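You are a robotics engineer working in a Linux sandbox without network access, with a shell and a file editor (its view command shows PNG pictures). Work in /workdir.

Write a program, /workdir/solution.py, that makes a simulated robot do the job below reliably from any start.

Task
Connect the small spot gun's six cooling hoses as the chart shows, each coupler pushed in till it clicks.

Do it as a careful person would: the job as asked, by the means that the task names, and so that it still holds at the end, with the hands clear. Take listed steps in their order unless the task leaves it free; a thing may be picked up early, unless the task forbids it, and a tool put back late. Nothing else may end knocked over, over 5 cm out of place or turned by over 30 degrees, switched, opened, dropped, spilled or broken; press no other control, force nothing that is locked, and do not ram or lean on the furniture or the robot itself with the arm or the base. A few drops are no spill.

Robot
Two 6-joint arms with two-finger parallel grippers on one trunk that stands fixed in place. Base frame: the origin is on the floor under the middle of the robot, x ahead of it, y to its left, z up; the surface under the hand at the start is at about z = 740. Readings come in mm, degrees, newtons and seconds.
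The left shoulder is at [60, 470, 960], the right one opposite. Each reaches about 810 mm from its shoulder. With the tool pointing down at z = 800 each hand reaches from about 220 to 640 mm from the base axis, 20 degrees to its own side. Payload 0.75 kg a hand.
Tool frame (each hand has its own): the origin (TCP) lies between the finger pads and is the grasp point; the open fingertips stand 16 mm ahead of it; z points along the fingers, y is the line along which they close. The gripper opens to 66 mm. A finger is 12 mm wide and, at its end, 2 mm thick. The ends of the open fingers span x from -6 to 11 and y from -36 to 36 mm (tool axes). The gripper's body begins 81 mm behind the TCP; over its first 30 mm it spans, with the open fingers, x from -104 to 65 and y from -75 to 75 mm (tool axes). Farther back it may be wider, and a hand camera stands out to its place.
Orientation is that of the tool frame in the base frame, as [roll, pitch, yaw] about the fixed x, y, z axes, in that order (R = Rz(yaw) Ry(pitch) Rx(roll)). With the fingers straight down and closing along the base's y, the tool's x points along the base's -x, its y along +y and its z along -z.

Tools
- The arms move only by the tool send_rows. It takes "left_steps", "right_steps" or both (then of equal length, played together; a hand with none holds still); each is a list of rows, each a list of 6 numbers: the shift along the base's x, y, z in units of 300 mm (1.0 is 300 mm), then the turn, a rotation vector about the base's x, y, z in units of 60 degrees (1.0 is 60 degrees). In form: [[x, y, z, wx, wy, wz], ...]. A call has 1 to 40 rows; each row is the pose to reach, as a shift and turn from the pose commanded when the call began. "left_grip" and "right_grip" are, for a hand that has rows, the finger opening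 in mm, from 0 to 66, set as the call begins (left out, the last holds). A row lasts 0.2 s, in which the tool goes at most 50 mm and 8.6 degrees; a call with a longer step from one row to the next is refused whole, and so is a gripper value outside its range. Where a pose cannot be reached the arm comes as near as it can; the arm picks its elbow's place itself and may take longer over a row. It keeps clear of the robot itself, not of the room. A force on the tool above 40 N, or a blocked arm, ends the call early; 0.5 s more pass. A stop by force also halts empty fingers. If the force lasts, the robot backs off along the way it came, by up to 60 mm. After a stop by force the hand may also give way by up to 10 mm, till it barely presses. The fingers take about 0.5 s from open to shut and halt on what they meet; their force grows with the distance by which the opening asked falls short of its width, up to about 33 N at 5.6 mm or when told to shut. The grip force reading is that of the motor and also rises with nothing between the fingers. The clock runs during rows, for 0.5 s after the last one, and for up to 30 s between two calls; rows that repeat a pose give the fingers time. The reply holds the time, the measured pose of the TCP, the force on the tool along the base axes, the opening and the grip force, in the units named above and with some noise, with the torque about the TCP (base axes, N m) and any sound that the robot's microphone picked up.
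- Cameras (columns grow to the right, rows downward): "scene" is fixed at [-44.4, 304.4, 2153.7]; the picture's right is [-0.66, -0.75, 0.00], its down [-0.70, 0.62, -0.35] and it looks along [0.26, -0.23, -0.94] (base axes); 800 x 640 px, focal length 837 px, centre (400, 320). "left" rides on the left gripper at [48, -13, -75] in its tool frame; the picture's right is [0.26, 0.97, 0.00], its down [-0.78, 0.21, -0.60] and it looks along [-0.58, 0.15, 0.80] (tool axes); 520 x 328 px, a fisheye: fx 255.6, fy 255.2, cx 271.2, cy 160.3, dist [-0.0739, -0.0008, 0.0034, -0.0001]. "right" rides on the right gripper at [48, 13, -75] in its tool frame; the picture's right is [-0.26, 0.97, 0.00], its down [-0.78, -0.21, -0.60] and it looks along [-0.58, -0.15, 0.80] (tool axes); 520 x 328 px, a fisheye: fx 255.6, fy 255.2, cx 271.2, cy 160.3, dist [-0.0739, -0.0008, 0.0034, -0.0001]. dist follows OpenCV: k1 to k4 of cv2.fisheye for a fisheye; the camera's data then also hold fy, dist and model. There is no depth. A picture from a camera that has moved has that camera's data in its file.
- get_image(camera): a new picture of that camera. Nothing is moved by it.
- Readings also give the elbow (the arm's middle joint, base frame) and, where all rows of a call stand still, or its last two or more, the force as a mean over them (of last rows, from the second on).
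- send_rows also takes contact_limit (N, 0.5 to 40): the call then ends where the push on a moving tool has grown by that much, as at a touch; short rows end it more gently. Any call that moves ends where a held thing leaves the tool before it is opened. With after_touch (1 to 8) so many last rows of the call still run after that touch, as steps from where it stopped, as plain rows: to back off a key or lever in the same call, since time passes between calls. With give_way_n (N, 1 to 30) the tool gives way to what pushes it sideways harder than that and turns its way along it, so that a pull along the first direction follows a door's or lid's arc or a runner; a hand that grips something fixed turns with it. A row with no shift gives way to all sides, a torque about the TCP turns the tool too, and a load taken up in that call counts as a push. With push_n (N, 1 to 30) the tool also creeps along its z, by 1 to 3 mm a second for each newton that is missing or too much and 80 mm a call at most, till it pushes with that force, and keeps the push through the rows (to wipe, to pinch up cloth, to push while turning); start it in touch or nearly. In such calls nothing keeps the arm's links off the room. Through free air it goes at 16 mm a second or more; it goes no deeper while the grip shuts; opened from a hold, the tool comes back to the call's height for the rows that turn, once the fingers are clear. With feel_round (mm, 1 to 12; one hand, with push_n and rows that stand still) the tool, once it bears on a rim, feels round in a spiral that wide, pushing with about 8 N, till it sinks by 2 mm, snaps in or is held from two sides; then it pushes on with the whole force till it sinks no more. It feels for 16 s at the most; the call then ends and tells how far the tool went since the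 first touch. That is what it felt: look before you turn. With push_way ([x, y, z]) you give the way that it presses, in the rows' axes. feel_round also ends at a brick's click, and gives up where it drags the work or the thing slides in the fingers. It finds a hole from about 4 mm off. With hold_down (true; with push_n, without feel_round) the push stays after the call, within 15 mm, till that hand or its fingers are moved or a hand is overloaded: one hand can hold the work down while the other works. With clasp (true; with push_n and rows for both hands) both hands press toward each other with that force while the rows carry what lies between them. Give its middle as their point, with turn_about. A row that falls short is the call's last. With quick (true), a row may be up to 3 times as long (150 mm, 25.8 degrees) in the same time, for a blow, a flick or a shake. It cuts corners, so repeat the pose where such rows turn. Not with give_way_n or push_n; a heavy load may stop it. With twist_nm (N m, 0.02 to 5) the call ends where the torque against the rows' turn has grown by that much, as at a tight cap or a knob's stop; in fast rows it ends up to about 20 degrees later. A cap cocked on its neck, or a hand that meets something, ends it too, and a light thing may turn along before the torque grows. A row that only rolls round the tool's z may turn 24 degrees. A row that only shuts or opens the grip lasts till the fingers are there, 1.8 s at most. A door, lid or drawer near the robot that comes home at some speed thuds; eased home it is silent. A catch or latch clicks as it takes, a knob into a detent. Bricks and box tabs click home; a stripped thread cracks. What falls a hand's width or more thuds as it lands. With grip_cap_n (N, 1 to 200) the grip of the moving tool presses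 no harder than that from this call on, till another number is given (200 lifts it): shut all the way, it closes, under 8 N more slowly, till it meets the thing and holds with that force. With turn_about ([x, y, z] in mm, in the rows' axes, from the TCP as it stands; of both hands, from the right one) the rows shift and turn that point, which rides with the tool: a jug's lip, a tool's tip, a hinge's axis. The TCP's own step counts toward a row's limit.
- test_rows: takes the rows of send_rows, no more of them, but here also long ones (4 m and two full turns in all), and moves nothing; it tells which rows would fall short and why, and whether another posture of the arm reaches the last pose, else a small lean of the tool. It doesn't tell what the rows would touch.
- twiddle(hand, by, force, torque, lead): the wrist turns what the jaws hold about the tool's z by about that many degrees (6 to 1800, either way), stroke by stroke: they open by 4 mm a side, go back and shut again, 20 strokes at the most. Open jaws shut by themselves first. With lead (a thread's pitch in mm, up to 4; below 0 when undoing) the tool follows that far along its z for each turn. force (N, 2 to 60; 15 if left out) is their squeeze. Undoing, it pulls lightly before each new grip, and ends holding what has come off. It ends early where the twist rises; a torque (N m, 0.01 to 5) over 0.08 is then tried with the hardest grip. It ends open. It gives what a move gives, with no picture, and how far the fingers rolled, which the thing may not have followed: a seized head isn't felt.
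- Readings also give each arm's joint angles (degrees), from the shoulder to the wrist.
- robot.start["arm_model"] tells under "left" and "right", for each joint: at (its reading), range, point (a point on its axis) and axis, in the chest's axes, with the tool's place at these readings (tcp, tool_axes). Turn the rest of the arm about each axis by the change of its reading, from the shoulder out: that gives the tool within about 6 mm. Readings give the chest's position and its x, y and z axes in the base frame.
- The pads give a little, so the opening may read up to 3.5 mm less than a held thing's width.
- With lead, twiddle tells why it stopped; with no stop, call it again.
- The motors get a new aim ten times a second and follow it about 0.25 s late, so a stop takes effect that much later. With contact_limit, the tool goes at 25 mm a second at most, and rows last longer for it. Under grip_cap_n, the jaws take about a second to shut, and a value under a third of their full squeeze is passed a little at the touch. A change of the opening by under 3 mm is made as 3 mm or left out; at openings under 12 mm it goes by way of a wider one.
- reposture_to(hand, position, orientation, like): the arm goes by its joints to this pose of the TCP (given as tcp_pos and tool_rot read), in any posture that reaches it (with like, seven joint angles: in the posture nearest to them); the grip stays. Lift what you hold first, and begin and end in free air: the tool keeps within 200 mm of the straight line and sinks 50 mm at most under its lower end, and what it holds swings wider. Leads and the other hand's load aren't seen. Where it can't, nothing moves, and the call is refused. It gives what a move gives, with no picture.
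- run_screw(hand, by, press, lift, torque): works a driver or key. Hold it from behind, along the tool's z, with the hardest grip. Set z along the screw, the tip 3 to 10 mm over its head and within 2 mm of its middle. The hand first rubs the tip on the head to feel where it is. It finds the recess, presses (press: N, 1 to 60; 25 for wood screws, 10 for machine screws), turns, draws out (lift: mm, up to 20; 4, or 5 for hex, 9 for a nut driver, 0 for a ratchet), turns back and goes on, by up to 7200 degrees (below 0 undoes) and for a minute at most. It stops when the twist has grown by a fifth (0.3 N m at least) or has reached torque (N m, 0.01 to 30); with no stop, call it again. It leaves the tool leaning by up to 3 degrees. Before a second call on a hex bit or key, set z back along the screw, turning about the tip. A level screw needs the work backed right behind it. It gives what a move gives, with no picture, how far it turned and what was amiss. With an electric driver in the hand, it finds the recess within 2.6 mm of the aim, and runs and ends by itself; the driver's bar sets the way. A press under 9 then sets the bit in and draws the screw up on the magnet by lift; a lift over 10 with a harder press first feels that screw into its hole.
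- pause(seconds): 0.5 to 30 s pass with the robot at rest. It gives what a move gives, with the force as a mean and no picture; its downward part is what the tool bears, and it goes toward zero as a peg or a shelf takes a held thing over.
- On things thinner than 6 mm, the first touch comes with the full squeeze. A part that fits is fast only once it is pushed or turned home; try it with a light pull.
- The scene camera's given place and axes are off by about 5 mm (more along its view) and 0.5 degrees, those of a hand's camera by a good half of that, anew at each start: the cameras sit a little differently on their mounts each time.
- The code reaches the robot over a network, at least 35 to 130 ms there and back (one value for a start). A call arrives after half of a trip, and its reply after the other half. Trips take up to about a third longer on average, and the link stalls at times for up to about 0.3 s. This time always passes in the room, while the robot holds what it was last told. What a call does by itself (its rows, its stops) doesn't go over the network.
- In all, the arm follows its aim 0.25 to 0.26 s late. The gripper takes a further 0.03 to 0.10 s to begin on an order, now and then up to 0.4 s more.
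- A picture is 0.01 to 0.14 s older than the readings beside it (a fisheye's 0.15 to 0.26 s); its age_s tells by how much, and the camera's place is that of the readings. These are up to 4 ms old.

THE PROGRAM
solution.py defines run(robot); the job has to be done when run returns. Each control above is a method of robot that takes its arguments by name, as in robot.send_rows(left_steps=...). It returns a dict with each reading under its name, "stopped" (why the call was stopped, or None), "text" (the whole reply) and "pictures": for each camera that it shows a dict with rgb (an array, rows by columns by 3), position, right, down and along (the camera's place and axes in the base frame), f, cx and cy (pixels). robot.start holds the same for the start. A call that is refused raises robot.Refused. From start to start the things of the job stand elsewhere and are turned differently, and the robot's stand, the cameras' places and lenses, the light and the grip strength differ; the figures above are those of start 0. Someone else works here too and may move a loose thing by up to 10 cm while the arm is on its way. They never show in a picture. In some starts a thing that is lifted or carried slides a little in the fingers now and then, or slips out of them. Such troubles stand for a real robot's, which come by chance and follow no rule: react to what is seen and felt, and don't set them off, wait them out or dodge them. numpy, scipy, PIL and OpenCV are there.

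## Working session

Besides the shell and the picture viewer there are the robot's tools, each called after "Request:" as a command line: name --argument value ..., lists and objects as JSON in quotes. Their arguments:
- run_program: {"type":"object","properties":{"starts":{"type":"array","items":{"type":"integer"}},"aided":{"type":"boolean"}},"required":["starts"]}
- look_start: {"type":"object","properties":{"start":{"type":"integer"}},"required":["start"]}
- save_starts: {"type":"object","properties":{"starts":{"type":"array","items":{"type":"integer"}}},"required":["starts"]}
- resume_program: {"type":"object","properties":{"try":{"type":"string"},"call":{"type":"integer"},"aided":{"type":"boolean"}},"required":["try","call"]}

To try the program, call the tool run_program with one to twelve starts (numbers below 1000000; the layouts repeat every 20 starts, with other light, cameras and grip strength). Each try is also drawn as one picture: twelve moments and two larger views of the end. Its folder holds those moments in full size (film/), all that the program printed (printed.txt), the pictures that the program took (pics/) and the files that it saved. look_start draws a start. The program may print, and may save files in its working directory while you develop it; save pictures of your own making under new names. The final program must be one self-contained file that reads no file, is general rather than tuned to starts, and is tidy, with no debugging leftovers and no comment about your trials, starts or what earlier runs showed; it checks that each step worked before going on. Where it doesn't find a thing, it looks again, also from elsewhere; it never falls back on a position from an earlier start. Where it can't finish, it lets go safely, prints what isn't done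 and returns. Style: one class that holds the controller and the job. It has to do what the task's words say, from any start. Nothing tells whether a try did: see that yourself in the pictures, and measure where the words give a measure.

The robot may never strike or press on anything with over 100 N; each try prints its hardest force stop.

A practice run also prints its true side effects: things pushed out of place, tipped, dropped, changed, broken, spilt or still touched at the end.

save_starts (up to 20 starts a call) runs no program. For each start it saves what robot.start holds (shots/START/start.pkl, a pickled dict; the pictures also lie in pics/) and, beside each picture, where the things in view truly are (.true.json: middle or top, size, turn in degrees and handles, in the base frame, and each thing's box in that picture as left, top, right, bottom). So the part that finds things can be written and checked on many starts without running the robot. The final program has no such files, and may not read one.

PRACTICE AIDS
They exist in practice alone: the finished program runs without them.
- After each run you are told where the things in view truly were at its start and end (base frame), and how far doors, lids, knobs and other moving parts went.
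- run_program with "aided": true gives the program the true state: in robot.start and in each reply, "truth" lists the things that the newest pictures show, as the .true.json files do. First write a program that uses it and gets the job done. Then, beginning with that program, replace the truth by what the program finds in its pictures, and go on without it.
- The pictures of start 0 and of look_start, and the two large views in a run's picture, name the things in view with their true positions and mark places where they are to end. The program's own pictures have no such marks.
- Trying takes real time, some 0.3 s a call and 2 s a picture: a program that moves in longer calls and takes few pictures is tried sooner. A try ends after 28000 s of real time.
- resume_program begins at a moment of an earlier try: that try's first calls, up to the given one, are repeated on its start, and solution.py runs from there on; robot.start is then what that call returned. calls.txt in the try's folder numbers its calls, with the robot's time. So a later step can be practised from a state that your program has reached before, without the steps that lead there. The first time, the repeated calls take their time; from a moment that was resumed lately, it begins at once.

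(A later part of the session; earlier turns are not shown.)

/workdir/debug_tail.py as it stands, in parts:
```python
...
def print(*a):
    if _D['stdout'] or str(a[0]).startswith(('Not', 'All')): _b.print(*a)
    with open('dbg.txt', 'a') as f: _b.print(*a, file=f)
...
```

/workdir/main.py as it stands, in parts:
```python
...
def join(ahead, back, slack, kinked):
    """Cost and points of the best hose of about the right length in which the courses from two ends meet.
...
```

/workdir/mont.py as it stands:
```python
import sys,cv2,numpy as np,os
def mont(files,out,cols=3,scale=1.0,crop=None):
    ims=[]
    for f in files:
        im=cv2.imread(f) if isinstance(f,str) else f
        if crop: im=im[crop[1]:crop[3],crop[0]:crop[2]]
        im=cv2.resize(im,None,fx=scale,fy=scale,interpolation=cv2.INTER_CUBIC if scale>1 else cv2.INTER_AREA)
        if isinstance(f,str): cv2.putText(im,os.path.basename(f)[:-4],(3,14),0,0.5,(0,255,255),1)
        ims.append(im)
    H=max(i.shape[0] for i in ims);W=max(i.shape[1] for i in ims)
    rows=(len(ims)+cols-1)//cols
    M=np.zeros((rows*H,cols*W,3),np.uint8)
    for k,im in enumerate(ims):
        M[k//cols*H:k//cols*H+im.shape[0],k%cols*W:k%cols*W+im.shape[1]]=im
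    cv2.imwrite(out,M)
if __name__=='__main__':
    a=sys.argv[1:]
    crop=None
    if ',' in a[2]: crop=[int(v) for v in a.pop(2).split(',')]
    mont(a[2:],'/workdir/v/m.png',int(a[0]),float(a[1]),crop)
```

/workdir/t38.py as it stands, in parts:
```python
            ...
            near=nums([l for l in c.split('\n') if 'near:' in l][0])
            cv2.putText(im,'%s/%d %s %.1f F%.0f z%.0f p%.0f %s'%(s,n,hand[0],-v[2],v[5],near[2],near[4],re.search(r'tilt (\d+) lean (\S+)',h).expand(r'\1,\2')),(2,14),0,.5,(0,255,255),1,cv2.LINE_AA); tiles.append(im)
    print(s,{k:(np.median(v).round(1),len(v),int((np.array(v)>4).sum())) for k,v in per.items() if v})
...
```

```bash
cd /workdir && cat debug_tail.py | head -90; grep -n "^[0-9]* \|^=\|^#" runs/051_start234/dbg.txt | head -50
```

```text
# ---- development only
LOOKS = ()
import time as _time, pickle as _pickle, os as _os, builtins as _b
np.set_printoptions(precision=1, suppress=True, linewidth=220)
_D = dict(n=0, log=[], t0=_time.time(), cycle=0, ims=[], limit=LIMIT, stdout=False)
def print(*a):
    if _D['stdout'] or str(a[0]).startswith(('Not', 'All')): _b.print(*a)
    with open('dbg.txt', 'a') as f: _b.print(*a, file=f)
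def DEBUG_FIT(pic, T, edges, support):
    if 'dbg' not in pic:
        pic['dbg'] = cv2.resize(pic['rgb'][..., ::-1], None, fx=2, fy=2, interpolation=cv2.INTER_CUBIC)
        _D['n'] += 1; pic['dbgn'] = _D['n']
    for p, g in zip(pixels(pic, apply(T, edges.points)), support):
        if abs(p).max() < 3000: cv2.circle(pic['dbg'], tuple((p * 2 + .5).round().astype(int).tolist()), 1, (0, 255, 0) if g > .3 else (255, 0, 255), -1)
    cv2.imwrite('f%02d_%03d.jpg' % (_D['cycle'], pic['dbgn']), pic['dbg'])
def DEBUG_SEND(s, hand):
    r = s.reading
    _D['log'].append((_D['cycle'], hand, s.command[hand], s.side[hand], {k: v for k, v in r.items() if k not in ('pictures', 'truth')}))
    odd = [l for l in r['text'].split('\n') if not l.startswith(('left_', 'right_', 'left j', 'right j', 'chest', 't:', 'stops so', 'heard: snap', 'Waits')) and l.strip()]
    if odd: print('   !!', r['t'], hand, [l[-75:] if 'reach' in l else l[:85] for l in odd])
def DEBUG_READINGS(found, colour, readings):
    print(' ', colour, [round(c + 100 * sum(len(seats(h)) for h in readings[0][1])) for c, _ in readings[:4]], [[e.socket or (tuple(e.pose[:2, 3].round().astype(int).tolist()), round(float(e.score), 2)) for e in h.ends] + [round(h.doubt)] for h in found if h.colour == colour])
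def DEBUG_TRACE(ends, options):
    if _D.get('trace'):
        print('   ends', [(k, e.socket or (*e.pose[:2, 3].round().astype(int).tolist(), round(bearing(e.pose[:3, 0])), round(float(e.score), 2))) for k, e in enumerate(ends)])
        print('   opts', [(round(c), *j) for c, j, _ in options[:12]])
def _desc(plan):
    if not plan: return 'none'
    g = plan.grasp
    return '%.0f %s %s (%.0f,%.0f) yaw %.0f %s tilt %.0f lean %.0f %s-> %s %s' % (plan.cost, g.hand, g.colour, *g.thing[:2, 3], bearing(g.thing[:3, 0]), 'hose' if g.on_hose else 'end', np.degrees(np.arccos(min(-g.held[2, 2], 1))), np.degrees(np.arcsin(g.thing[2, 1])), 'flip ' * int(g.held[1, 1] < 0), plan.socket or (g.seat or '') + '~', plan.goal if plan.socket else '(%.0f,%.0f) yaw %.0f' % (*plan.goal[:2, 3], bearing(plan.goal[:3, 0])))
def DEBUG_OPTION(s, delay, plans, plan):
    if not plan: return print('    option %.0f' % delay, plans.__name__, 'none')
    hose = plans.gi_frame.f_locals['hose']
    print('    option %.0f' % delay, plans.__name__[:5], hose.shape[-1, :2].round(), _desc(plan))
    if plan: _D[id(plan.grasp)] = hose, plan.grasp
def _foresee(s, plan):
    hose = _D[id(plan.grasp)][0]; g = plan.grasp; k = norm(hose.shape - g.thing[:3, 3], axis=1).argmin(); yaw = bearing(g.thing[:3, 0])
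    if plan.socket:
        spin = -winding(hose.shape, hose.ends[0].socket, plan.socket); P = socket_pose(s.gun, plan.socket)
        w = [(g.thing, 0), (g.way_out[-1], 0), (P @ pose(-53 * EX), spin), (P @ pose(-15 * EX), spin)]
    else: w = [(g.thing, 0), (g.way_out[-1], 0), (plan.goal, wrap(bearing(plan.goal[:3, 0]) - yaw))]
    return dragged(hose, [k], np.array([[[*T[:2, 3], a]] for T, a in w]), not plan.socket)[0]
def _top(s, plan):
    S = .8; x1 = s.gun[0, 3] + 70; y1 = s.gun[1, 3] + 420; p = s.scene; c = p['position']
    xs = x1 - np.arange(int(420 * S)) / S; ys = y1 - np.arange(int(1000 * S)) / S
    o = sample(p['rgb'], pixels(p, lattice(xs, ys, [LYING_Z]))).reshape(len(xs), len(ys), 3)[..., ::-1].copy()
    def uv(P):
        P = np.atleast_2d(P); P = c + (P - c) * ((LYING_Z - c[2]) / (P[:, 2] - c[2]))[:, None]
        return np.column_stack([(y1 - P[:, 1]) * S, (x1 - P[:, 0]) * S])
    for k, h in enumerate(s.hoses):
        col = [(0, 255, 255), (0, 255, 0), (255, 255, 255)][k % 3]
        cv2.polylines(o, [(uv(h.shape) * 16).astype(np.int32)], False, col, 1, cv2.LINE_AA, 4)
        for e in h.ends: cv2.circle(o, tuple(uv(e.pose[:3, 3])[0].astype(int).tolist()), 10 if e.score else 15, col if e.score else (0, 0, 0), 1, cv2.LINE_AA)
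    lab = '%d' % (_D['cycle'] + 1)
    if plan:
        a = uv(plan.grasp.thing[:3, 3])[0].astype(int).tolist()
        b = uv((socket_pose(s.gun, plan.socket) if plan.socket else plan.goal)[:3, 3])[0].astype(int).tolist()
        cv2.arrowedLine(o, a, b, (255, 0, 255), 1, cv2.LINE_AA, tipLength=.05); lab += ' %s %s' % (plan.grasp.hand, plan.socket)
        for q in uv(_foresee(s, plan)): cv2.circle(o, tuple(q.astype(int).tolist()), 2, (255, 0, 255), -1)
    cv2.putText(o, lab, (3, 330), 0, .6, (0, 255, 255), 2)
    cv2.imwrite('top%02d.jpg' % (_D['cycle'] + 1), o)
    state = {k: v for k, v in s.__dict__.items() if k not in ('robot', 'reading', 'scene', 'hoses', 'picture', '_n') and not callable(v)}
    _pickle.dump(dict(log=_D['log']), open('log.pkl', 'wb'))
    _pickle.dump(dict(state=state, t=s.reading['t'], hoses=[(h.colour, h.shape, [tuple(e) for e in h.ends], h.doubt) for h in s.hoses], pic={k: v for k, v in p.items() if isinstance(k, str) and k not in ('maps', 'rgb', 'dbg')}, png=cv2.imencode('.png', p['rgb'])[1]), open('state%02d.pkl' % (_D['cycle'] + 1), 'wb'))
def _lookouts(s):
    for hand in HANDS:
        s.skew[hand] = s.gun_skew[hand]; p = s.overview(hand)
        _pickle.dump(dict(pic=p, gun=s.gun, gun_offset=s.gun_offset, plugged=list(s.plugged), hoses=[(h.colour, h.shape, [tuple(e) for e in h.ends], h.doubt) for h in s.hoses]), open('look%02d_%s.pkl' % (_D['cycle'] + 1, hand), 'wb'))
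def DEBUG_PLAN(s, plan):
    if _D['cycle'] in LOOKS: _lookouts(s)
    _top(s, plan); _D['cycle'] += 1
    print('== %d t=%.0f real=%.0f' % (_D['cycle'], s.reading['t'], _time.time() - _D['t0']), _desc(plan))
    if _D['cycle'] > _D['limit']: raise _Done
class _Done(Exception): pass
_D['force'] = FORCED; _D['now'] = None
_missing, _choices = HoseFitter.missing, HoseFitter.choices
def _forced_missing(s):
    m = _missing(s)
    if not m and _D['force']:
        print('  COMPLETE'); _D['force'] -= 1; _D['now'] = str(np.random.default_rng().choice(s.plugged)); return ['xx']
    return m
def _forced_choices(s, hose):
    for way in (hose, reverse(hose)):
        if _D['now'] and way.ends[0].socket == _D['now']:
            _D['now'] = None
            yield -500, s.unplug_plans(way, crowd_of([h for h in s.hoses if h is not hose]))
    if not (hose.ends[0].socket and hose.ends[1].socket) or _missing(s): yield from _choices(s, hose)
HoseFitter.missing, HoseFitter.choices = _forced_missing, _forced_choices
6:  blue [-50, -33, -33, -32] [[((308, -291), 0.82), ((298, 210), 0.83), 8], [((222, 184), 0.79), ((251, -307), 0.8), 7], [((240, 286), 0.82), ((216, -212), 0.82), 10]]
7:  red [-61, -43, -43, -43] [[((384, 259), 0.93), ((366, -242), 0.91), 7], [((435, -117), 0.86), ((429, 384), 0.89), 8], [((298, 255), 0.86), ((476, -194), 0.83), 9]]
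8:    option 260 clear [ 476. -194.] 23 right red (476,-194) yaw -86 end tilt 20 lean 24 -> ~ (282,-332) yaw -91
9:    option 260 clear [298. 255.] 96 left red (298,255) yaw 137 end tilt 0 lean 12 -> ~ (255,389) yaw 100
10:== 1 t=47 real=55 283 right red (476,-194) yaw -86 end tilt 20 lean 24 -> ~ (282,-332) yaw -91
11:  aside -0.7 0.91
12:  hover: reg [ -8.7 -14.7  -1. ] 0.91 fit [ -6.2 -14.6  -6.1] [-0.  -2.8  2.1] clear 0.86
13:  near: fit [ -6.1 -14.9  -5.7] [ 0.  -3.5  2.4] 0.82
14:   at [ 0.  -1.3 -6.7] [-9.4, -10.9, 5.1]
15:   at [ 0.2  0.1 -3.6] [-7.6, -6.9, 6.0]
16:   at [ 0.3  0.3 -3.3] [-10.1, -5.4, 12.9]
17:   at [ 0.4  0.5 -2.8] [-4.7, 5.2, 18.8]
18:  width 15.5 32.5
19:  blue [-57, -40, -39, -39] [[((222, 184), 0.79), ((251, -307), 0.8), 7], [((240, 286), 0.82), ((216, -212), 0.82), 10], [((308, -291), 0.83), ((298, 210), 0.84), 16]]
20:  red [-85, -66, -64, -64] [[((384, 259), 0.94), ((366, -242), 0.9), 6], [((322, 161), 0.94), ((277, -335), 0.92), 5], [((435, -117), 0.87), ((429, 384), 0.88), 7]]
21:    option 275 clear [ 366. -242.] 52 right red (366,-242) yaw -92 end tilt 20 lean 0 -> ~ (282,-377) yaw -95
22:    option 275 clear [384. 259.] 42 left red (384,259) yaw 87 end tilt 20 lean 0 -> ~ (265,374) yaw 95
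23:    option 275 clear [429. 384.] 78 left red (429,384) yaw 93 end tilt 20 lean -12 -> ~ (255,404) yaw 100
24:    option 275 clear [ 435. -117.] 42 right red (435,-117) yaw -88 end tilt 0 lean 12 -> ~ (253,-76) yaw -100
25:== 2 t=86 real=114 317 left red (384,259) yaw 87 end tilt 20 lean 0 -> ~ (265,374) yaw 95
26:  aside -11.5 0.86
27:  aside -1.5 0.9
28:  hover: reg [  2.8 -12.1   2.5] 0.9 fit [  2.5 -11.9  -1.5] [ 0.  -4.5  0.8] clear 0.84
29:  near: fit [  0.7 -13.   -2.2] [ 0.  -5.7  0.2] 0.81
30:   at [-0.3 -0.2 -5.4] [-10.7, 11.4, 3.6]
31:   at [-0.1 -0.5 -2.7] [3.0, -3.4, 3.8]
32:   at [-0.1  0.2 -1.6] [3.6, -6.3, 7.4]
33:   at [-0.2  0.1 -1.6] [-1.8, -1.0, 8.7]
34:  width 15.3 33.0
35:  blue [-48, -32, -31, -31] [[((222, 184), 0.79), ((251, -307), 0.79), 7], [((240, 286), 0.81), ((216, -212), 0.81), 10], [((308, -291), 0.83), ((300, 210), 0.83), 23]]
36:  red [-82, -64, -62, -61] [[((320, 161), 0.92), ((275, -335), 0.93), 5], [((435, -117), 0.87), ((429, 384), 0.87), 6], [((357, -119), 0.93), ((260, 373), 0.9), 6]]
37:    option 290 clear [429. 384.] 82 left red (429,384) yaw 93 end tilt 20 lean 0 flip -> ~ (285,403) yaw 98
38:    option 290 clear [ 435. -117.] 51 right red (435,-117) yaw -88 end tilt 0 lean 12 flip -> ~ (273,-77) yaw -99
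39:    option 290 clear [ 357. -119.] 13 right red (357,-119) yaw -81 end tilt 20 lean 0 flip -> ~ (273,-122) yaw -89
40:== 3 t=125 real=165 303 right red (357,-119) yaw -81 end tilt 20 lean 0 flip -> ~ (273,-122) yaw -89
41:  aside -11.3 0.83
42:  aside -0.8 0.85
43:  hover: reg [-4.4 -3.8 -3.3] 0.85 fit [-3.9 -6.5 -5.8] [ 0.  -0.2  0.8] clear 0.84
44:  near: fit [-3.9 -7.4 -5.1] [ 0.  -0.5  1.1] 0.78
45:   at [-0.4 -0.4 -8.3] [-7.4, -8.9, 4.9]
46:   at [-0.2  0.4 -1.4] [-6.5, -7.3, 6.2]
47:   at [ 0.  -0.4  0.1] [-9.5, -11.1, 6.2]
48:  width 15.5 32.9
49:  blue [-50, -34, -33, -33] [[((240, 286), 0.81), ((216, -212), 0.82), 10], [((251, -307), 0.8), ((222, 184), 0.78), 12], [((308, -291), 0.83), ((300, 210), 0.85), 17]]
50:  red [-82, -63, -62, -61] [[((320, 161), 0.93), ((275, -335), 0.93), 5], [((435, -117), 0.87), ((429, 384), 0.87), 6], [((258, 375), 0.9), ((266, -126), 0.86), 6]]
51:    option 138 plug_ [ 435. -117.] 4 right red (435,-117) yaw -88 end tilt 20 lean 20 -> F 0
52:== 4 t=163 real=218 142 right red (435,-117) yaw -88 end tilt 20 lean 20 -> F 0
53:  aside 2.7 0.9
54:  hover: reg [ -7.1 -18.6  -4.2] 0.9 fit [ -6.8 -16.3  -6.6] [-0.  -3.7 -0. ] clear 0.82
55:  near: fit [ -6.8 -16.1  -6.2] [-0.  -4.8  0.2] 0.82
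```

```bash
cd /workdir && awk '/^== 12 /{p=1} /^== 13 /{p=0} /^== 14 /{p=1} /^== 23 /{p=0} p' runs/051_start234/dbg.txt | cut -c1-220; python3 mont.py 4 0.39 runs/051_start234/f1[4-9]_*.jpg runs/051_start234/f2[01]_*.jpg
```

```text
== 12 t=630 real=1037 206 left blue (222,184) yaw 108 end tilt 20 lean 20 -> 2 0
  aside -3.4 0.94
  hover: reg [ 3.4 -6.2 -2.6] 0.94 fit [ 0.8 -5.2 -6.9] [-0.  -0.4 -0.9] clear 0.8
  near: fit [-1.8 -6.8 -7.2] [-0.  -1.7 -1.7] 0.77
   at [-1.9 -0.2 -9.7] [2.5, 1.7, 9.3]
   at [-1.1 -1.4 -8.3] [6.4, -0.4, 20.3]
  FAILED
  blue [-83, -66, -64, -64] [['3', 'E', 15], [((242, 286), 0.85), ((215, -214), 0.81), 9], [((251, -308), 0.82), ((222, 184), 0.74), 7]]
  red [-133, -62, -40, -1] [['B', '4', 9], ['D', '5', 12], ['F', '6', 13]]
    option 196 plug_ [222. 184.] 41 left blue (222,184) yaw 107 end tilt 28 lean 20 -> 2 0
    option 199 plug_ [222. 184.] 42 left blue (222,184) yaw 107 end tilt 12 lean 20 -> A 0
    option 218 plug_ [ 251. -308.] 2 right blue (251,-308) yaw -102 end tilt 20 lean -10 -> C 0
== 14 t=711 real=1178 -80 left blue (228,208) yaw 97 end tilt 20 lean 20 -> 2 0
  aside -7.9 0.96
  hover: reg [ 3.8 -3.5 -4.9] 0.96 fit [ 1.2 -3.4 -7.1] [ 0.  -3.3 -0.2] clear 0.68
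  near: fit [-1.3 -5.3 -7. ] [ 0.  -4.6 -1.9] 0.58
   at [-1.4 -2.2 -9.4] [6.7, -5.9, 11.1]
   at [-1.1 -2.3 -8.2] [7.9, -1.1, 22.2]
   at [-0.5  5.  -5.4] [-6.1, 6.6, 16.3]
   at [-0.5  4.7 -5. ] [0.8, -9.1, 27.0]
   room 10 [-1.  -0.1  0. ] 5.0
   at [ -2.9 -10.1  -6.9] [-5.8, 5.5, 1.6]
   at [-1.2 -6.7 -5.7] [10.5, -4.2, 14.0]
   at [-1.2 -6.5 -5.6] [19.9, -8.5, 18.1]
   room -10 [-1.  -0.1  0. ] 5.6
   at [-1.1  3.5 -4.9] [-5.0, 7.2, -3.0]
   at [-0.6  0.7 -2.5] [3.3, -6.5, 17.2]
   at [-0.6  0.6 -2.5] [2.9, -4.6, 24.1]
   room 0 [-1.  -0.1  0. ] 2.5
  width 19.9 32.5
  FAILED
  blue [-84, -67, -66, -49] [['3', 'E', 14], ['C', ((228, 206), 0.77), 7], [((213, -214), 0.84), ((244, 286), 0.81), 9]]
  red [-123, -53, -34, 5] [['B', '4', 8], ['F', '6', 14], ['D', '5', 21]]
    option -100 plug_ [228. 206.] 44 left blue (228,206) yaw 92 end tilt 20 lean 20 -> 2 0
    option -80 shift [228. 206.] 16 right blue (258,-20) yaw 113 hose tilt 20 lean 24 -> ~ (377,47) yaw 60
== 15 t=759 real=1298 -64 right blue (258,-20) yaw 113 hose tilt 20 lean 24 -> ~ (377,47) yaw 60
  aside -3.3 0.73
  hover: reg [ -9.2 -17.   -4.5] 0.73 fit [  0.7 -25.5  13.2] [0.  2.7 4.3] clear 0.89
  near: fit [  1.3 -25.2  13.1] [ 0.2  2.8 10. ] 0.89
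   at [  6.3  -3.7 -11.4] [-5.9, -16.8, 4.9]
   at [ 7.1 -4.9 -8.2] [11.9, -2.6, 6.5]
   at [ 7.9 -4.  -4.1] [12.1, -12.4, 6.8]
   at [ 6.4 -3.2 -3.5] [21.3, -8.7, -1.0]
  width 13.0 13.5
  FAILED
  blue [-82, -65, -64, -62] [['3', 'E', 15], [((213, -214), 0.85), ((244, 286), 0.84), 10], ['C', ((226, 205), 0.79), 14]]
  red [-126, -56, -35, 3] [['B', '4', 8], ['F', '6', 13], ['D', '5', 19]]
    option -100 plug_ [226. 205.] 46 left blue (226,205) yaw 88 end tilt 20 lean 20 -> 2 0
    option -80 shift [226. 205.] 26 right blue (253,5) yaw 108 hose tilt 20 lean 24 -> ~ (364,83) yaw 37
== 16 t=795 real=1375 -54 right blue (253,5) yaw 108 hose tilt 20 lean 24 -> ~ (364,83) yaw 37
  aside -2.3 0.57
  hover: reg [ -7.2 -15.   -4.5] 0.57 fit [ -9.3 -15.6  -3.9] [ 0.  -0.  -0.6] clear 0.81
  near: fit [-14.2 -17.1  -2.8] [-0.  0.  3.] 0.68
   at [  9.9 -16.9 -24.8] [24.4, -3.2, 9.1]
   !! 814.3 right ['stopped in row 6 (right hand): the arm was blocked; the commanded pose is now the mea']
   at [ 18.8 -26.5 -23.9] [0.5, -6.1, 0.9]
  width 0.0 4.6
  FAILED
  blue [-90, -72, -71, -53] [['3', 'E', 13], ['C', ((225, 204), 0.78), 7], [((213, -214), 0.84), ((244, 286), 0.84), 10]]
  red [-115, -45, -20, 16] [['B', '4', 10], ['F', '6', 14], ['D', '5', 27]]
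    option -100 plug_ [225. 204.] 46 left blue (225,204) yaw 90 end tilt 20 lean 20 -> 2 0
    option -80 shift [225. 204.] 31 left blue (236,54) yaw 103 hose tilt 20 lean 24 flip -> ~ (270,70) yaw 58
== 17 t=827 real=1440 -54 left blue (225,204) yaw 90 end tilt 20 lean 20 -> 2 0
  aside -7.0 0.94
  hover: reg [ 3.3 -3.4 -5.9] 0.94 fit [ 3.6 -4.3 -6.4] [ 0.  -4.9  2.1] clear 0.74
  near: fit [ 1.5 -5.6 -6.6] [ 0.1 -6.8  0.6] 0.68
   at [ -1.9  -0.3 -10.2] [7.3, -6.0, 11.7]
   at [-1.5 -0.6 -9.2] [5.7, -1.2, 21.8]
  FAILED
  blue [-89, -72, -72, -55] [['3', 'E', 13], ['C', ((223, 206), 0.79), 8], [((213, -214), 0.84), ((243, 286), 0.82), 11]]
  red [-117, -45, -27, 11] [['B', '4', 10], ['F', '6', 14], ['D', '5', 26]]
    option -100 plug_ [223. 206.] 68 left blue (223,206) yaw 90 end tilt 20 lean 20 -> 2 0
    option -80 shift [223. 206.] 25 left blue (236,55) yaw 102 hose tilt 0 lean 12 flip -> ~ (350,82) yaw 75
== 18 t=854 real=1470 -55 left blue (236,55) yaw 102 hose tilt 0 lean 12 flip -> ~ (350,82) yaw 75
  aside 0.1 0.95
  hover: reg [-1.6 -8.5 -6.3] 0.95 fit [ 2.1 -7.7 -6.3] [-0.  -0.  -7.3] clear 0.5
  near: fit [ 0.2 -7.9 -6.6] [-0.  -0.  -8.4] 0.5
   at [-1.1  1.  -9.5] [1.2, -0.5, 4.1]
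   at [-2.3 -0.8 -5.7] [2.9, -3.5, 7.9]
   at [-1.8 -1.7 -2.3] [1.3, -5.5, 9.1]
   at [-1.7 -1.7 -1.9] [-6.8, 9.6, 11.1]
  width 11.1 13.8
  FAILED
  blue [-91, -73, -72, -54] [['3', 'E', 14], ['C', ((220, 210), 0.81), 7], [((214, -212), 0.81), ((244, 286), 0.83), 8]]
  red [-122, -50, -32, 7] [['B', '4', 9], ['F', '6', 14], ['D', '5', 21]]
    option -100 plug_ [220. 210.] 67 left blue (220,210) yaw 88 end tilt 20 lean 10 -> 2 0
    option -80 shift [220. 210.] 26 left blue (220,161) yaw 93 hose tilt 0 lean 12 flip -> ~ (297,182) yaw 77
== 19 t=886 real=1524 -54 left blue (220,161) yaw 93 hose tilt 0 lean 12 flip -> ~ (297,182) yaw 77
  aside 2.1 0.95
  hover: reg [ -1.7 -11.2  -6.4] 0.95 fit [ -1.9 -11.2  -8.2] [-0.   0.   1.7] clear 0.94
  near: fit [ -3.7 -11.4  -9.4] [ 0.  -0.   1.2] 1.0
   at [  0.9   1.  -11.9] [-5.1, 16.7, 18.6]
  width 0.0 20.0
  FAILED
  blue [-93, -72, -69, -49] [['3', 'E', 14], ['C', ((208, 209), 0.81), 7], [((243, 282), 0.88), ((213, -218), 0.83), 8]]
  red [-122, -51, -32, 6] [['B', '4', 10], ['F', '6', 14], ['D', '5', 21]]
    option -100 plug_ [208. 209.] 53 left blue (208,209) yaw 94 end tilt 28 lean 20 -> 2 0
    option -80 shift [208. 209.] 24 left blue (217,135) yaw 100 hose tilt 0 lean 24 flip -> ~ (296,160) yaw 78
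== 20 t=912 real=1558 -56 left blue (217,135) yaw 100 hose tilt 0 lean 24 flip -> ~ (296,160) yaw 78
  aside 4.3 0.94
  hover: reg [ -3.7 -11.3  -7.9] 0.94 fit [ -4.  -11.3  -9.7] [-0.   0.   1.6] clear 0.89
  near: fit [ -6.9 -11.9 -11.7] [0.  0.  1.9] 1.0
   at [ -0.3   0.8 -10.1] [4.4, -1.0, 7.4]
   at [-0.3  1.5 -5.5] [1.2, 9.1, 15.0]
   at [-0.3  1.7 -5.4] [9.0, 2.8, 21.4]
  width 6.9 15.6
  blue [-82, -64, -63, -62] [['3', 'E', 15], ['C', ((296, 244), 0.82), 6], [((215, -206), 0.81), ((329, 280), 0.86), 8]]
  red [-126, -54, -34, 5] [['B', '4', 10], ['F', '6', 15], ['D', '5', 16]]
    option -100 plug_ [296. 244.] 17 left blue (296,244) yaw 83 end tilt 20 lean 10 -> 2 0
== 21 t=945 real=1613 -83 left blue (296,244) yaw 83 end tilt 20 lean 10 -> 2 0
  aside -14.1 0.82
  aside 3.8 0.88
  hover: reg [ 3.7 -2.6 -9.8] 0.88 fit [ 3.2 -9.8 -4.2] [-0.  -4.  -1.2] clear 0.69
  near: fit [  2.9 -11.2  -3.5] [ 0.  -3.9 -2.3] 0.67
   at [ 0.6  0.2 -9.4] [2.7, -5.5, 9.6]
   at [ 0.9 -1.2 -8.5] [4.9, -10.9, 20.6]
   at [-3.1  1.3 -6.9] [-3.3, 8.2, 17.7]
   at [-2.7  0.6 -6.2] [4.7, -4.3, 31.8]
   room 10 [-1.   0.2  0. ] 6.2
   !! 967.6 left ['stopped in row 5 (left hand): the force on the tool passed its limit at 40 N (the rea']
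   at [-0.6  6.1 -7. ] [-13.7, 10.6, 15.2]
   at [-0.2  3.2 -7.1] [-18.7, 10.3, 27.5]
   room -10 [-1.   0.2  0. ] 7.1
   at [-2.4 -3.8 -8.1] [-1.9, 6.2, 13.9]
   at [-2.2 -3.8 -7.6] [14.1, -11.6, 27.1]
   room 0 [-1.   0.2  0. ] 7.6
  FAILED
   !! 982.3 left ['heard: thud, thud']
  blue [8, 9, 9, 45] [['3', 'E', 16], ['C', ((-4, -82), 0.0), 16]]
  red [-125, -54, -51, -12] [['B', '4', 9], ['F', '6', 15], ['D', '5', 17]]
    option -100 hoist [ -4. -82.] 14 right blue (478,-142) yaw -0 end tilt 20 lean 0 -> C~ (309,123) yaw 99
== 22 t=982 real=1682 -86 right blue (478,-142) yaw -0 end tilt 20 lean 0 -> C~ (309,123) yaw 99
  seat [0.5 0.3 0.1] [-0.  -0.2  0. ] 106
  lodged [ 2.4  0.3 -0. ] 0.75
   at [ 0.   1.3 -5.6] [-7.9, -6.5, 3.8]
   at [ 0.2 -0.4 -2. ] [1.9, 3.5, 4.6]
   at [ 1.7 -0.9  1.1] [-9.4, -10.7, 2.9]
  width 15.5 33.2
   pull 13 [12.7 -0.5 -1.2] [21.8, 9.1, -7.1] 15.5 
   pull 19 [10.3 -0.5 -1.2] [21.7, 7.6, -6.6] 15.5 
   !! 1000.7 right ['heard: pop']
   pull 26 [-15.4   6.4  -9.6] [7.9, 6.8, -0.2] 15.5 
  blue [-13, 6, 7, 24] [['3', 'E', 15], [((348, -359), 0.86), ((303, 127), 0.85), 6]]
  red [-125, -54, -32, 7] [['B', '4', 11], ['F', '6', 14], ['D', '5', 17]]
    option 182 plug_ [303. 127.] 14 left blue (303,127) yaw 93 end tilt 20 lean 10 -> 2 0
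```

View /workdir/v/m.png

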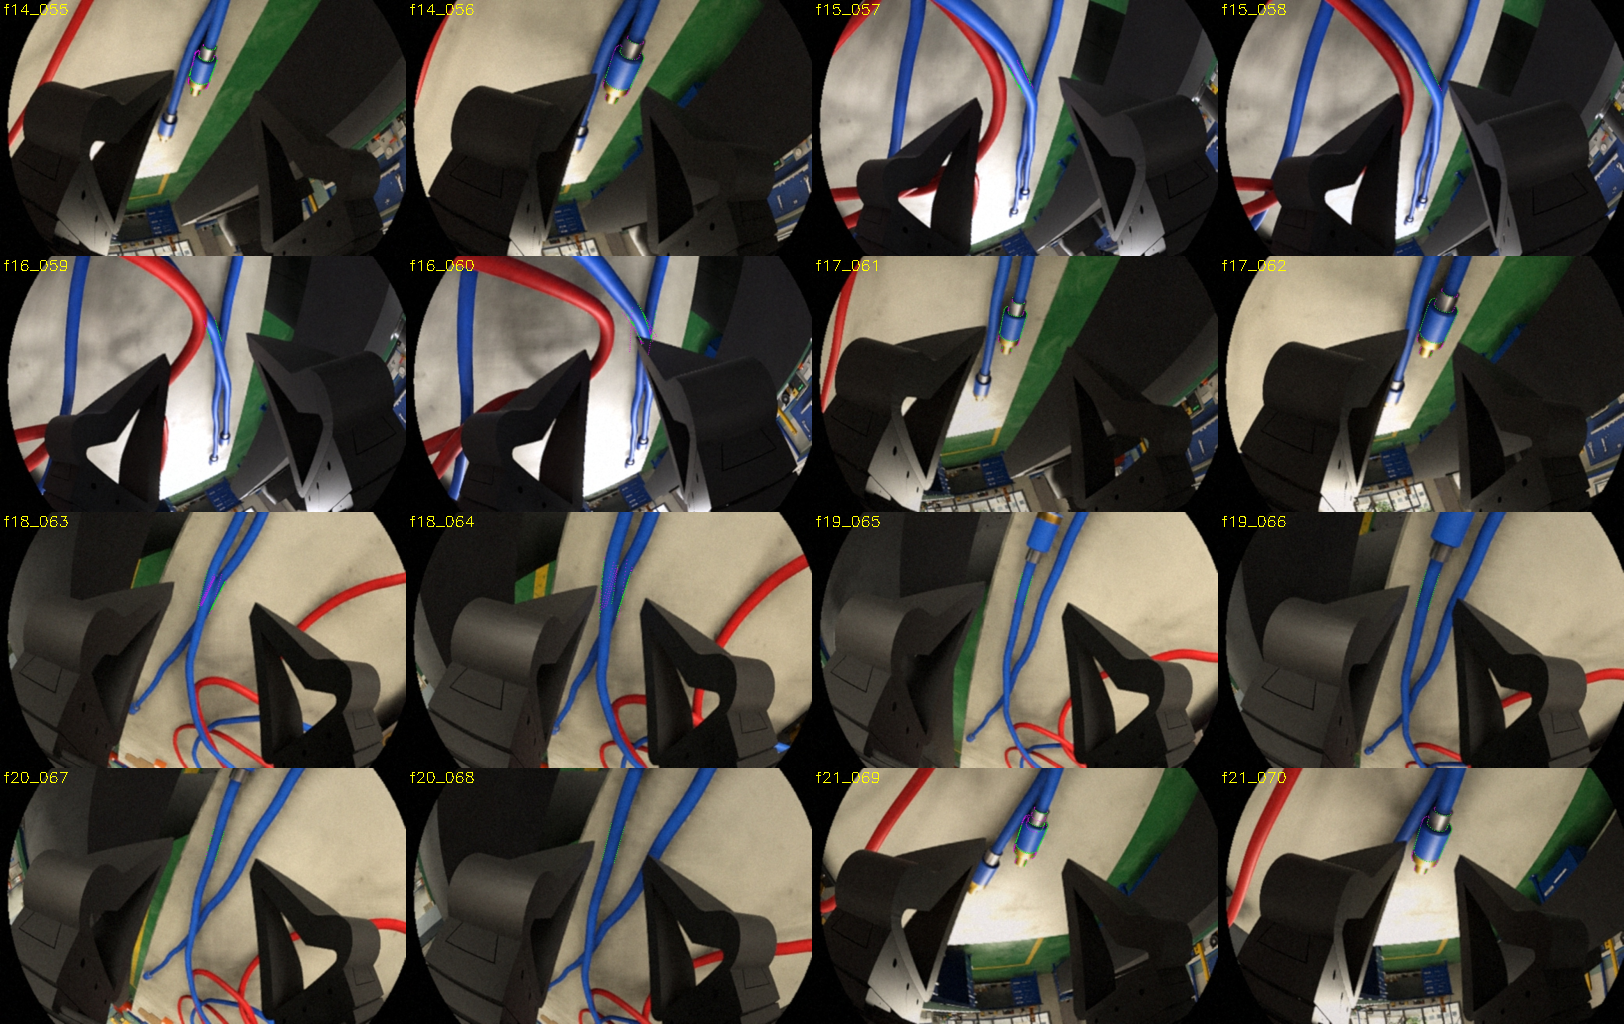

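```bash
cd /workdir && cat > t70.py <<'E'
import glob,re,sys,collections
rows=[]
for f in sorted(glob.glob('runs/0[3-5]*/dbg.txt')):
    run=f.split('/')[1]
    if int(run[:3])<31: continue
    txt=open(f).read()
    for m in re.finditer(r'^== (\d+) t=(\d+) real=\d+ (.*?)\n(.*?)(?=^== |\Z)',txt,re.S|re.M):
        head,body=m.group(3),m.group(4)
        if ' end ' not in head or 'near: fit' not in body: continue
        body=body.split('\n  blue')[0]
        pre=body.split('sight')[0]
        ats=[[float(x) for x in a.split()] for a in re.findall(r'at \[(.*?)\]',pre)]
        first=[[float(x) for x in a.split()] for a in re.findall(r'at \[(.*?)\]',pre.split('room')[0])]
        rooms=re.findall(r'room (-?\d+) \[.*?\] (-?[\d.]+)',pre)
        w=re.findall(r'width ([\d.]+)',pre)
        ok='FAILED' not in body
        plug=not '~' in head
        rows.append((run,int(m.group(1)),head,ats,rooms,w,ok,plug))
print(len(rows),'coupler picks')
c=collections.Counter()
for run,n,head,ats,rooms,w,ok,plug in rows:
    if not ats: c['noat']+=1; continue
    kind='room' if rooms else 'short' if ats[-1][2]<-4 else 'down'
    wd=float(w[0]) if w else None
    res='ok' if ok else 'nogrip' if wd is None else 'wide' if wd>18.5 else 'narrow' if wd<12.5 else 'later'
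    c[kind,res]+=1
    if kind!='down' and run[:3] in sys.argv[1:]: print(run,n,head[:70],[round(a[2],1) for a in ats],rooms,w,res)
for k in sorted(c,key=str): print(k,c[k])
E
python3 t70.py 045 050 051
```

```text
1180 coupler picks
045_start136 8 -72 left red (294,192) yaw 93 end tilt 28 lean 10 -> 5 -24 [-8.3, -6.5, -6.0, -5.9, -3.8] [('10', '3.8')] ['15.7'] ok
045_start142 8 195 right red (280,165) yaw 96 end tilt 28 lean -10 -> 5 0 [-7.9, -7.6, -3.9, -3.6, -3.4, -2.1] [('10', '2.1')] ['15.6'] ok
045_start142 10 185 left red (235,-90) yaw -107 end tilt 28 lean -10 -> 4 -24 [-7.4, -6.1, -5.8, -4.8, -5.8, -5.6, -5.0, -4.4, -3.7] [('10', '5.0'), ('-10', '3.7')] ['15.6'] ok
045_start144 7 181 left blue (312,88) yaw 102 end tilt 20 lean 0 -> 2 0 [-5.6, -5.7, -5.4, -5.2, -5.4, -6.0, -5.6, -3.7, -4.6, -4.2, -5.6] [('10', '5.6'), ('-10', '4.2'), ('0', '5.6')] [] nogrip
045_start144 14 -83 right red (270,73) yaw 92 end tilt 12 lean 0 -> 6 0 [-8.1, -7.3, -6.8, -8.9, -8.9, -9.8, -9.9] [('10', '8.9'), ('-10', '9.8'), ('0', '9.9')] [] nogrip
045_start144 15 -60 right red (262,64) yaw 92 end tilt 12 lean 10 -> 6 0 [-9.0, -6.3, -5.5, -5.4, -6.2, -6.2, -6.0, -5.3, -3.5, -2.6] [('10', '6.2'), ('-10', '2.6')] ['20.5'] wide
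045_start144 21 -82 left blue (262,-120) yaw -92 end tilt 20 lean -10 -> 1 0 [-8.3, -6.7, -6.9, -6.6, -9.6, -9.5, -5.4, -6.5, -1.3, -1.3, -0.9] [('10', '9.5'), ('-10', '5.4'), ('0', '0.9')] ['15.6'] later
045_start145 12 -85 left blue (346,271) yaw 90 end tilt 20 lean 0 -> 2 -8 [-7.2, -5.7, -5.1, -4.7, -4.1, -6.8, -5.9, -5.6, -4.9, -3.6] [('10', '4.1'), ('-10', '5.6'), ('0', '3.6')] ['15.9'] later
045_start145 18 -77 left red (362,-54) yaw -81 end tilt 28 lean 0 -> 4 -16 [-12.3, -6.8, -5.6, -8.8, -5.3, -5.7, -2.0] [('10', '5.3'), ('-10', '2.0')] ['19.3'] wide
045_start146 13 -80 left red (268,176) yaw 90 end tilt 28 lean 0 -> 5 -24 [-9.9, -7.1, -6.7, -5.6, -7.1, -6.3, -5.9] [('10', '5.6'), ('-10', '7.1'), ('0', '5.9')] [] nogrip
045_start146 15 -40 left red (266,174) yaw 88 end tilt 28 lean 0 -> 5 -24 [-9.1, -7.2, -7.0, -5.7, -4.8, -4.9, -5.8] [('10', '5.7'), ('-10', '4.9'), ('0', '5.8')] [] nogrip
045_start146 19 194 right red (289,-218) yaw -98 end tilt 28 lean 0 -> 4 8 [-7.3, -5.7, -5.2, -2.7, -2.4] [('10', '2.4')] ['17.4'] ok
045_start146 21 223 right blue (262,-129) yaw -90 end tilt 20 lean -10 -> E 0 [-7.7, -6.8, -6.5, -6.1, -5.9, -4.5, -5.9, -5.7, -5.1] [('10', '5.9'), ('-10', '4.5'), ('0', '5.1')] [] nogrip
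045_start147 27 -64 left red (285,-157) yaw -88 end tilt 28 lean 0 -> 4 -8 [-8.0, -5.3, -5.0, -3.0, -3.4, -2.0, -0.2] [('10', '0.2')] ['15.4'] later
045_start148 10 -82 left red (308,-33) yaw -85 end tilt 20 lean 0 -> 4 -8 [-8.1, -5.0, -4.2, -4.3, -5.6, -5.0, -7.1, -6.0, -4.1, -4.3] [('10', '5.0'), ('-10', '6.0'), ('0', '4.3')] [] nogrip
045_start148 11 -60 left red (312,-32) yaw -85 end tilt 20 lean 0 -> 4 -8 [-7.6, -5.9, -4.3, -4.1, -6.9, -6.2, -5.4, -5.0, -8.3, -6.9] [('10', '6.2'), ('-10', '5.0'), ('0', '6.9')] [] nogrip
045_start150 8 190 left red (460,472) yaw 57 end tilt 20 lean -10 -> B 0 [-16.7] [] [] nogrip
045_start150 13 201 left blue (279,304) yaw 97 end tilt 12 lean 10 -> 3 0 [-12.8, -5.6, -3.1, 0.2] [('10', '-0.2')] ['15.4'] ok
045_start150 15 238 right red (286,-4) yaw -92 end tilt 12 lean 0 -> F 0 [-9.6, -8.3, -7.2, -4.7, -5.0, -2.5, -0.9, -0.5] [('10', '5.0'), ('-10', '0.5')] ['15.4'] later
045_start150 22 -86 left red (288,197) yaw 93 end tilt 28 lean 0 -> 6 0 [-9.2, -6.8, -6.1, -6.0, -6.2, -5.4, -7.2, -6.5, -6.4, -6.0, -5.3] [('10', '5.4'), ('-10', '6.5'), ('0', '5.3')] [] nogrip
045_start151 13 -82 right red (320,-185) yaw -84 end tilt 28 lean 0 -> 4 0 [-6.4, -4.8, -4.6, -4.4, -5.2, -4.9, -4.2, -4.0] [('10', '4.9'), ('-10', '4.0')] ['18.1'] ok
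050_start230 1 336 left blue (480,166) yaw 70 end tilt 20 lean -24 -> ~ (262,322) yaw [-10.5, -7.5, -12.0, -7.9, -4.9, -4.1, -4.0] [('10', '12.0'), ('-10', '4.0')] ['14.6'] later
050_start230 2 325 left blue (442,182) yaw 77 end tilt 20 lean -12 -> ~ (270,156) yaw [-9.5, -6.3, -5.3, -6.0, -5.1, -6.4, -5.2, -6.3, -5.4] [('10', '5.1'), ('-10', '5.2'), ('0', '5.4')] ['15.5'] ok
050_start230 14 231 right red (283,-32) yaw -96 end tilt 12 lean 0 -> F 0 [-13.6, -12.2, -11.0, -11.4, -11.3, -10.6] [('10', '11.4'), ('-10', '11.3'), ('0', '10.6')] [] nogrip
050_start230 24 -79 left red (270,170) yaw 98 end tilt 28 lean 10 -> 6 -8 [-8.0, -6.7, -6.5, -6.3, -5.9, -7.2, -6.8, -6.5] [('10', '5.9'), ('-10', '7.2'), ('0', '6.5')] [] nogrip
050_start230 25 -57 left red (270,168) yaw 100 end tilt 28 lean 10 -> 6 -8 [-9.2, -4.5, -4.7, -4.4, -5.1, -0.5, -0.2] [('10', '0.2')] ['15.6'] ok
051_start224 7 179 left blue (304,92) yaw 100 end tilt 20 lean 0 -> 2 0 [-6.2, -6.1, -5.6, -4.4, -5.3, -3.1, -1.4, 1.2] [('10', '-1.2')] ['20.0'] wide
051_start224 11 -84 right red (272,86) yaw 88 end tilt 20 lean 0 -> 6 0 [-8.1, -6.2, -5.6, -4.7, -8.1, -8.1, -8.4, -5.3, -4.4, -7.6, -7.4] [('10', '8.1'), ('-10', '4.4'), ('0', '7.4')] [] nogrip
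051_start224 14 -59 right red (264,58) yaw 83 end tilt 20 lean 10 -> 6 0 [-8.6, -6.7, -6.2, -5.3, -7.4, -7.4, -3.9, -5.2, -9.4, -8.7] [('10', '7.4'), ('-10', '5.2'), ('0', '8.7')] [] nogrip
051_start224 16 -53 right red (262,42) yaw 86 end tilt 20 lean 10 -> 6 0 [-7.9, -6.4, -5.3, -5.0, -6.3, -6.2, -7.4, -6.4, -7.2, -5.8] [('10', '6.2'), ('-10', '6.4'), ('0', '5.8')] [] nogrip
051_start225 19 -83 left blue (306,227) yaw 86 end tilt 20 lean 0 -> 2 0 [-9.5, -7.1, -6.1, -7.2, -5.9, -8.0, -7.5, -6.0, -5.6] [('10', '5.9'), ('-10', '7.5'), ('0', '5.6')] [] nogrip
051_start225 20 -59 left blue (306,229) yaw 84 end tilt 28 lean 0 -> 2 0 [-6.9, -6.1, -5.4, -3.9, -3.5] [('10', '3.5')] ['15.8'] ok
051_start227 11 198 right red (273,-200) yaw -97 end tilt 28 lean 0 -> 4 0 [-10.1, -7.1, -6.0, -1.9, -0.9, 1.4] [('10', '-1.4')] ['15.6'] later
051_start228 2 307 right red (454,-60) yaw -94 end tilt 20 lean 0 flip -> ~ (302,-68) [-9.0, -7.3, -5.9, -5.8, -6.0, -4.9, -10.1, -8.9, -6.6, -6.9] [('10', '4.9'), ('-10', '8.9'), ('0', '6.9')] ['15.6'] ok
051_start229 8 -77 left blue (261,92) yaw 93 end tilt 12 lean 20 -> 3 -16 [-17.7] [] [] nogrip
051_start229 11 -73 left blue (265,40) yaw 82 end tilt 12 lean 10 -> 3 -16 [-7.8, -7.0, -6.5, -6.3, -6.9, -6.6, -6.4, -5.4, -5.6] [('10', '6.4'), ('-10', '5.4'), ('0', '5.6')] [] nogrip
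051_start229 17 211 right blue (276,-185) yaw -80 end tilt 12 lean 0 -> C 0 [-8.4, -7.3, -7.2, -6.5, -6.8, -6.5] [('10', '6.5'), ('-10', '6.8'), ('0', '6.5')] [] nogrip
051_start229 21 -82 left blue (264,-126) yaw -88 end tilt 28 lean -10 -> 1 0 [-7.5, -5.4, -4.6, -4.0, -6.5, -5.7, -5.4, -3.7, -3.4] [('10', '5.4'), ('-10', '3.4')] ['15.6'] later
051_start231 12 -79 left blue (268,148) yaw 92 end tilt 28 lean 0 -> 2 -24 [-8.5, -7.2, -7.0, -5.6, -5.3, -8.2, -6.8, -6.3] [('10', '5.3'), ('-10', '8.2'), ('0', '6.3')] [] nogrip
051_start231 18 215 right red (318,-229) yaw -90 end tilt 20 lean 0 -> D 0 [-9.1, -7.4, -6.8, -6.5, -6.3, -6.0, -5.9] [('10', '6.5'), ('-10', '6.0'), ('0', '5.9')] [] nogrip
051_start231 19 245 right red (314,-230) yaw -94 end tilt 20 lean 0 -> D 0 [-6.9, -5.4, -5.3, -6.9, -5.8, -5.0, -4.8, -4.5, -4.7] [('10', '5.0'), ('-10', '4.5'), ('0', '4.7')] [] nogrip
051_start234 12 206 left blue (222,184) yaw 108 end tilt 20 lean 20 -> 2 0 [-9.7, -8.3] [] [] nogrip
051_start234 14 -80 left blue (228,208) yaw 97 end tilt 20 lean 20 -> 2 0 [-9.4, -8.2, -5.4, -5.0, -6.9, -5.7, -5.6, -4.9, -2.5, -2.5] [('10', '5.0'), ('-10', '5.6'), ('0', '2.5')] ['19.9'] wide
051_start234 17 -54 left blue (225,204) yaw 90 end tilt 20 lean 20 -> 2 0 [-10.2, -9.2] [] [] nogrip
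051_start234 21 -83 left blue (296,244) yaw 83 end tilt 20 lean 10 -> 2 0 [-9.4, -8.5, -6.9, -6.2, -7.0, -7.1, -8.1, -7.6] [('10', '6.2'), ('-10', '7.1'), ('0', '7.6')] [] nogrip
051_start236 9 -79 left red (298,178) yaw 90 end tilt 28 lean 0 -> 5 -24 [-8.9, -6.7, -6.4, -6.3, -0.7] [('10', '0.7')] ['15.6'] later
051_start236 10 -55 left red (296,174) yaw 84 end tilt 28 lean 0 -> 5 -24 [-7.3, -6.3, -6.2, -5.9, -2.9] [('10', '2.9')] ['15.6'] later
051_start236 15 186 left red (354,-45) yaw -106 end tilt 20 lean 10 -> 4 -24 [-16.4, -12.9, -14.0, -13.3, -10.3, -7.7, -0.6] [('10', '10.3'), ('-10', '0.6')] ['7.5'] narrow
051_start236 24 -98 left blue (285,-118) yaw -92 end tilt 20 lean 0 -> 1 0 [-11.9, -10.2, -8.6, -8.0, -11.5, -9.6, -8.1, -10.2, -9.0] [('10', '11.5'), ('-10', '8.1'), ('0', '9.0')] [] nogrip
051_start239 11 -61 left blue (334,-86) yaw -92 end tilt 20 lean 0 -> 1 0 [-7.9, -6.0, -5.2, -5.2, -5.2, -4.7, -9.3, -6.9, -5.3, -4.9] [('10', '4.7'), ('-10', '6.9'), ('0', '4.9')] [] nogrip
051_start239 15 -36 left blue (335,-84) yaw -100 end tilt 20 lean 10 -> 1 0 [-8.9, -6.1, -5.3, -5.1, -6.4, -5.4, -7.8, -6.1, -5.4, -4.6] [('10', '5.4'), ('-10', '6.1'), ('0', '4.6')] [] nogrip
051_start239 20 218 left blue (340,248) yaw 90 end tilt 20 lean 0 -> 3 -8 [-7.2, -6.1, -5.7, -6.1, -5.1, -4.7, -4.6, -6.0] [('10', '5.1'), ('-10', '4.6'), ('0', '6.0')] [] nogrip
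051_start239 22 -81 left blue (336,176) yaw 82 end tilt 28 lean 0 -> 3 0 [-12.3, -9.0, -8.6, -7.1, -4.0] [('10', '7.1'), ('-10', '4.0')] ['15.9'] later
051_start239 28 -76 left red (307,253) yaw 92 end tilt 28 lean 0 -> 5 -16 [-10.3, -7.0, -6.4, -4.6, -3.7] [('10', '3.7')] ['15.5'] ok
('down', 'later') 59
('down', 'narrow') 9
('down', 'ok') 981
('down', 'wide') 8
('room', 'later') 21
('room', 'narrow') 3
('room', 'nogrip') 54
('room', 'ok') 24
('room', 'wide') 5
('short', 'nogrip') 8
noat 8
```

```bash
cd /workdir && cat > t71.py <<'E'
import sys,glob,cv2,numpy as np
sys.argv,args=sys.argv[:1],sys.argv[1:]
exec(open('t70.py').read().split("print(len(rows)")[0])
want=args[0]; first=int(args[1])
tiles=[]
for run,n,head,ats,rooms,w,ok,plug in rows:
    if not rooms or int(run[:3])<45: continue
    wd=float(w[0]) if w else None
    res='ok' if ok else 'nogrip' if wd is None else 'wide' if wd>18.5 else 'narrow' if wd<12.5 else 'later'
    if res not in want.split(','): continue
    fs=sorted(glob.glob('runs/%s/f%02d_*.jpg'%(run,n)))
    im=cv2.imread(fs[1])[60:460,330:730]
    im=cv2.resize(im,None,fx=.66,fy=.66,interpolation=cv2.INTER_AREA)
    cv2.putText(im,'%s/%d %s'%(run[-3:],n,res),(2,14),0,.5,(0,255,255),1)
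    cv2.putText(im,'%.0f'%ats[1][2]+' '+' '.join(r[1] for r in rooms),(2,255),0,.5,(0,255,255),1)
    tiles.append(im)
tiles=tiles[first:first+30]
while len(tiles)%6: tiles.append(0*tiles[0])
cv2.imwrite('v/m.png',np.vstack([np.hstack(tiles[i:i+6]) for i in range(0,len(tiles),6)]))
E
python3 t71.py nogrip,wide 0
```

```text
(no output)
```

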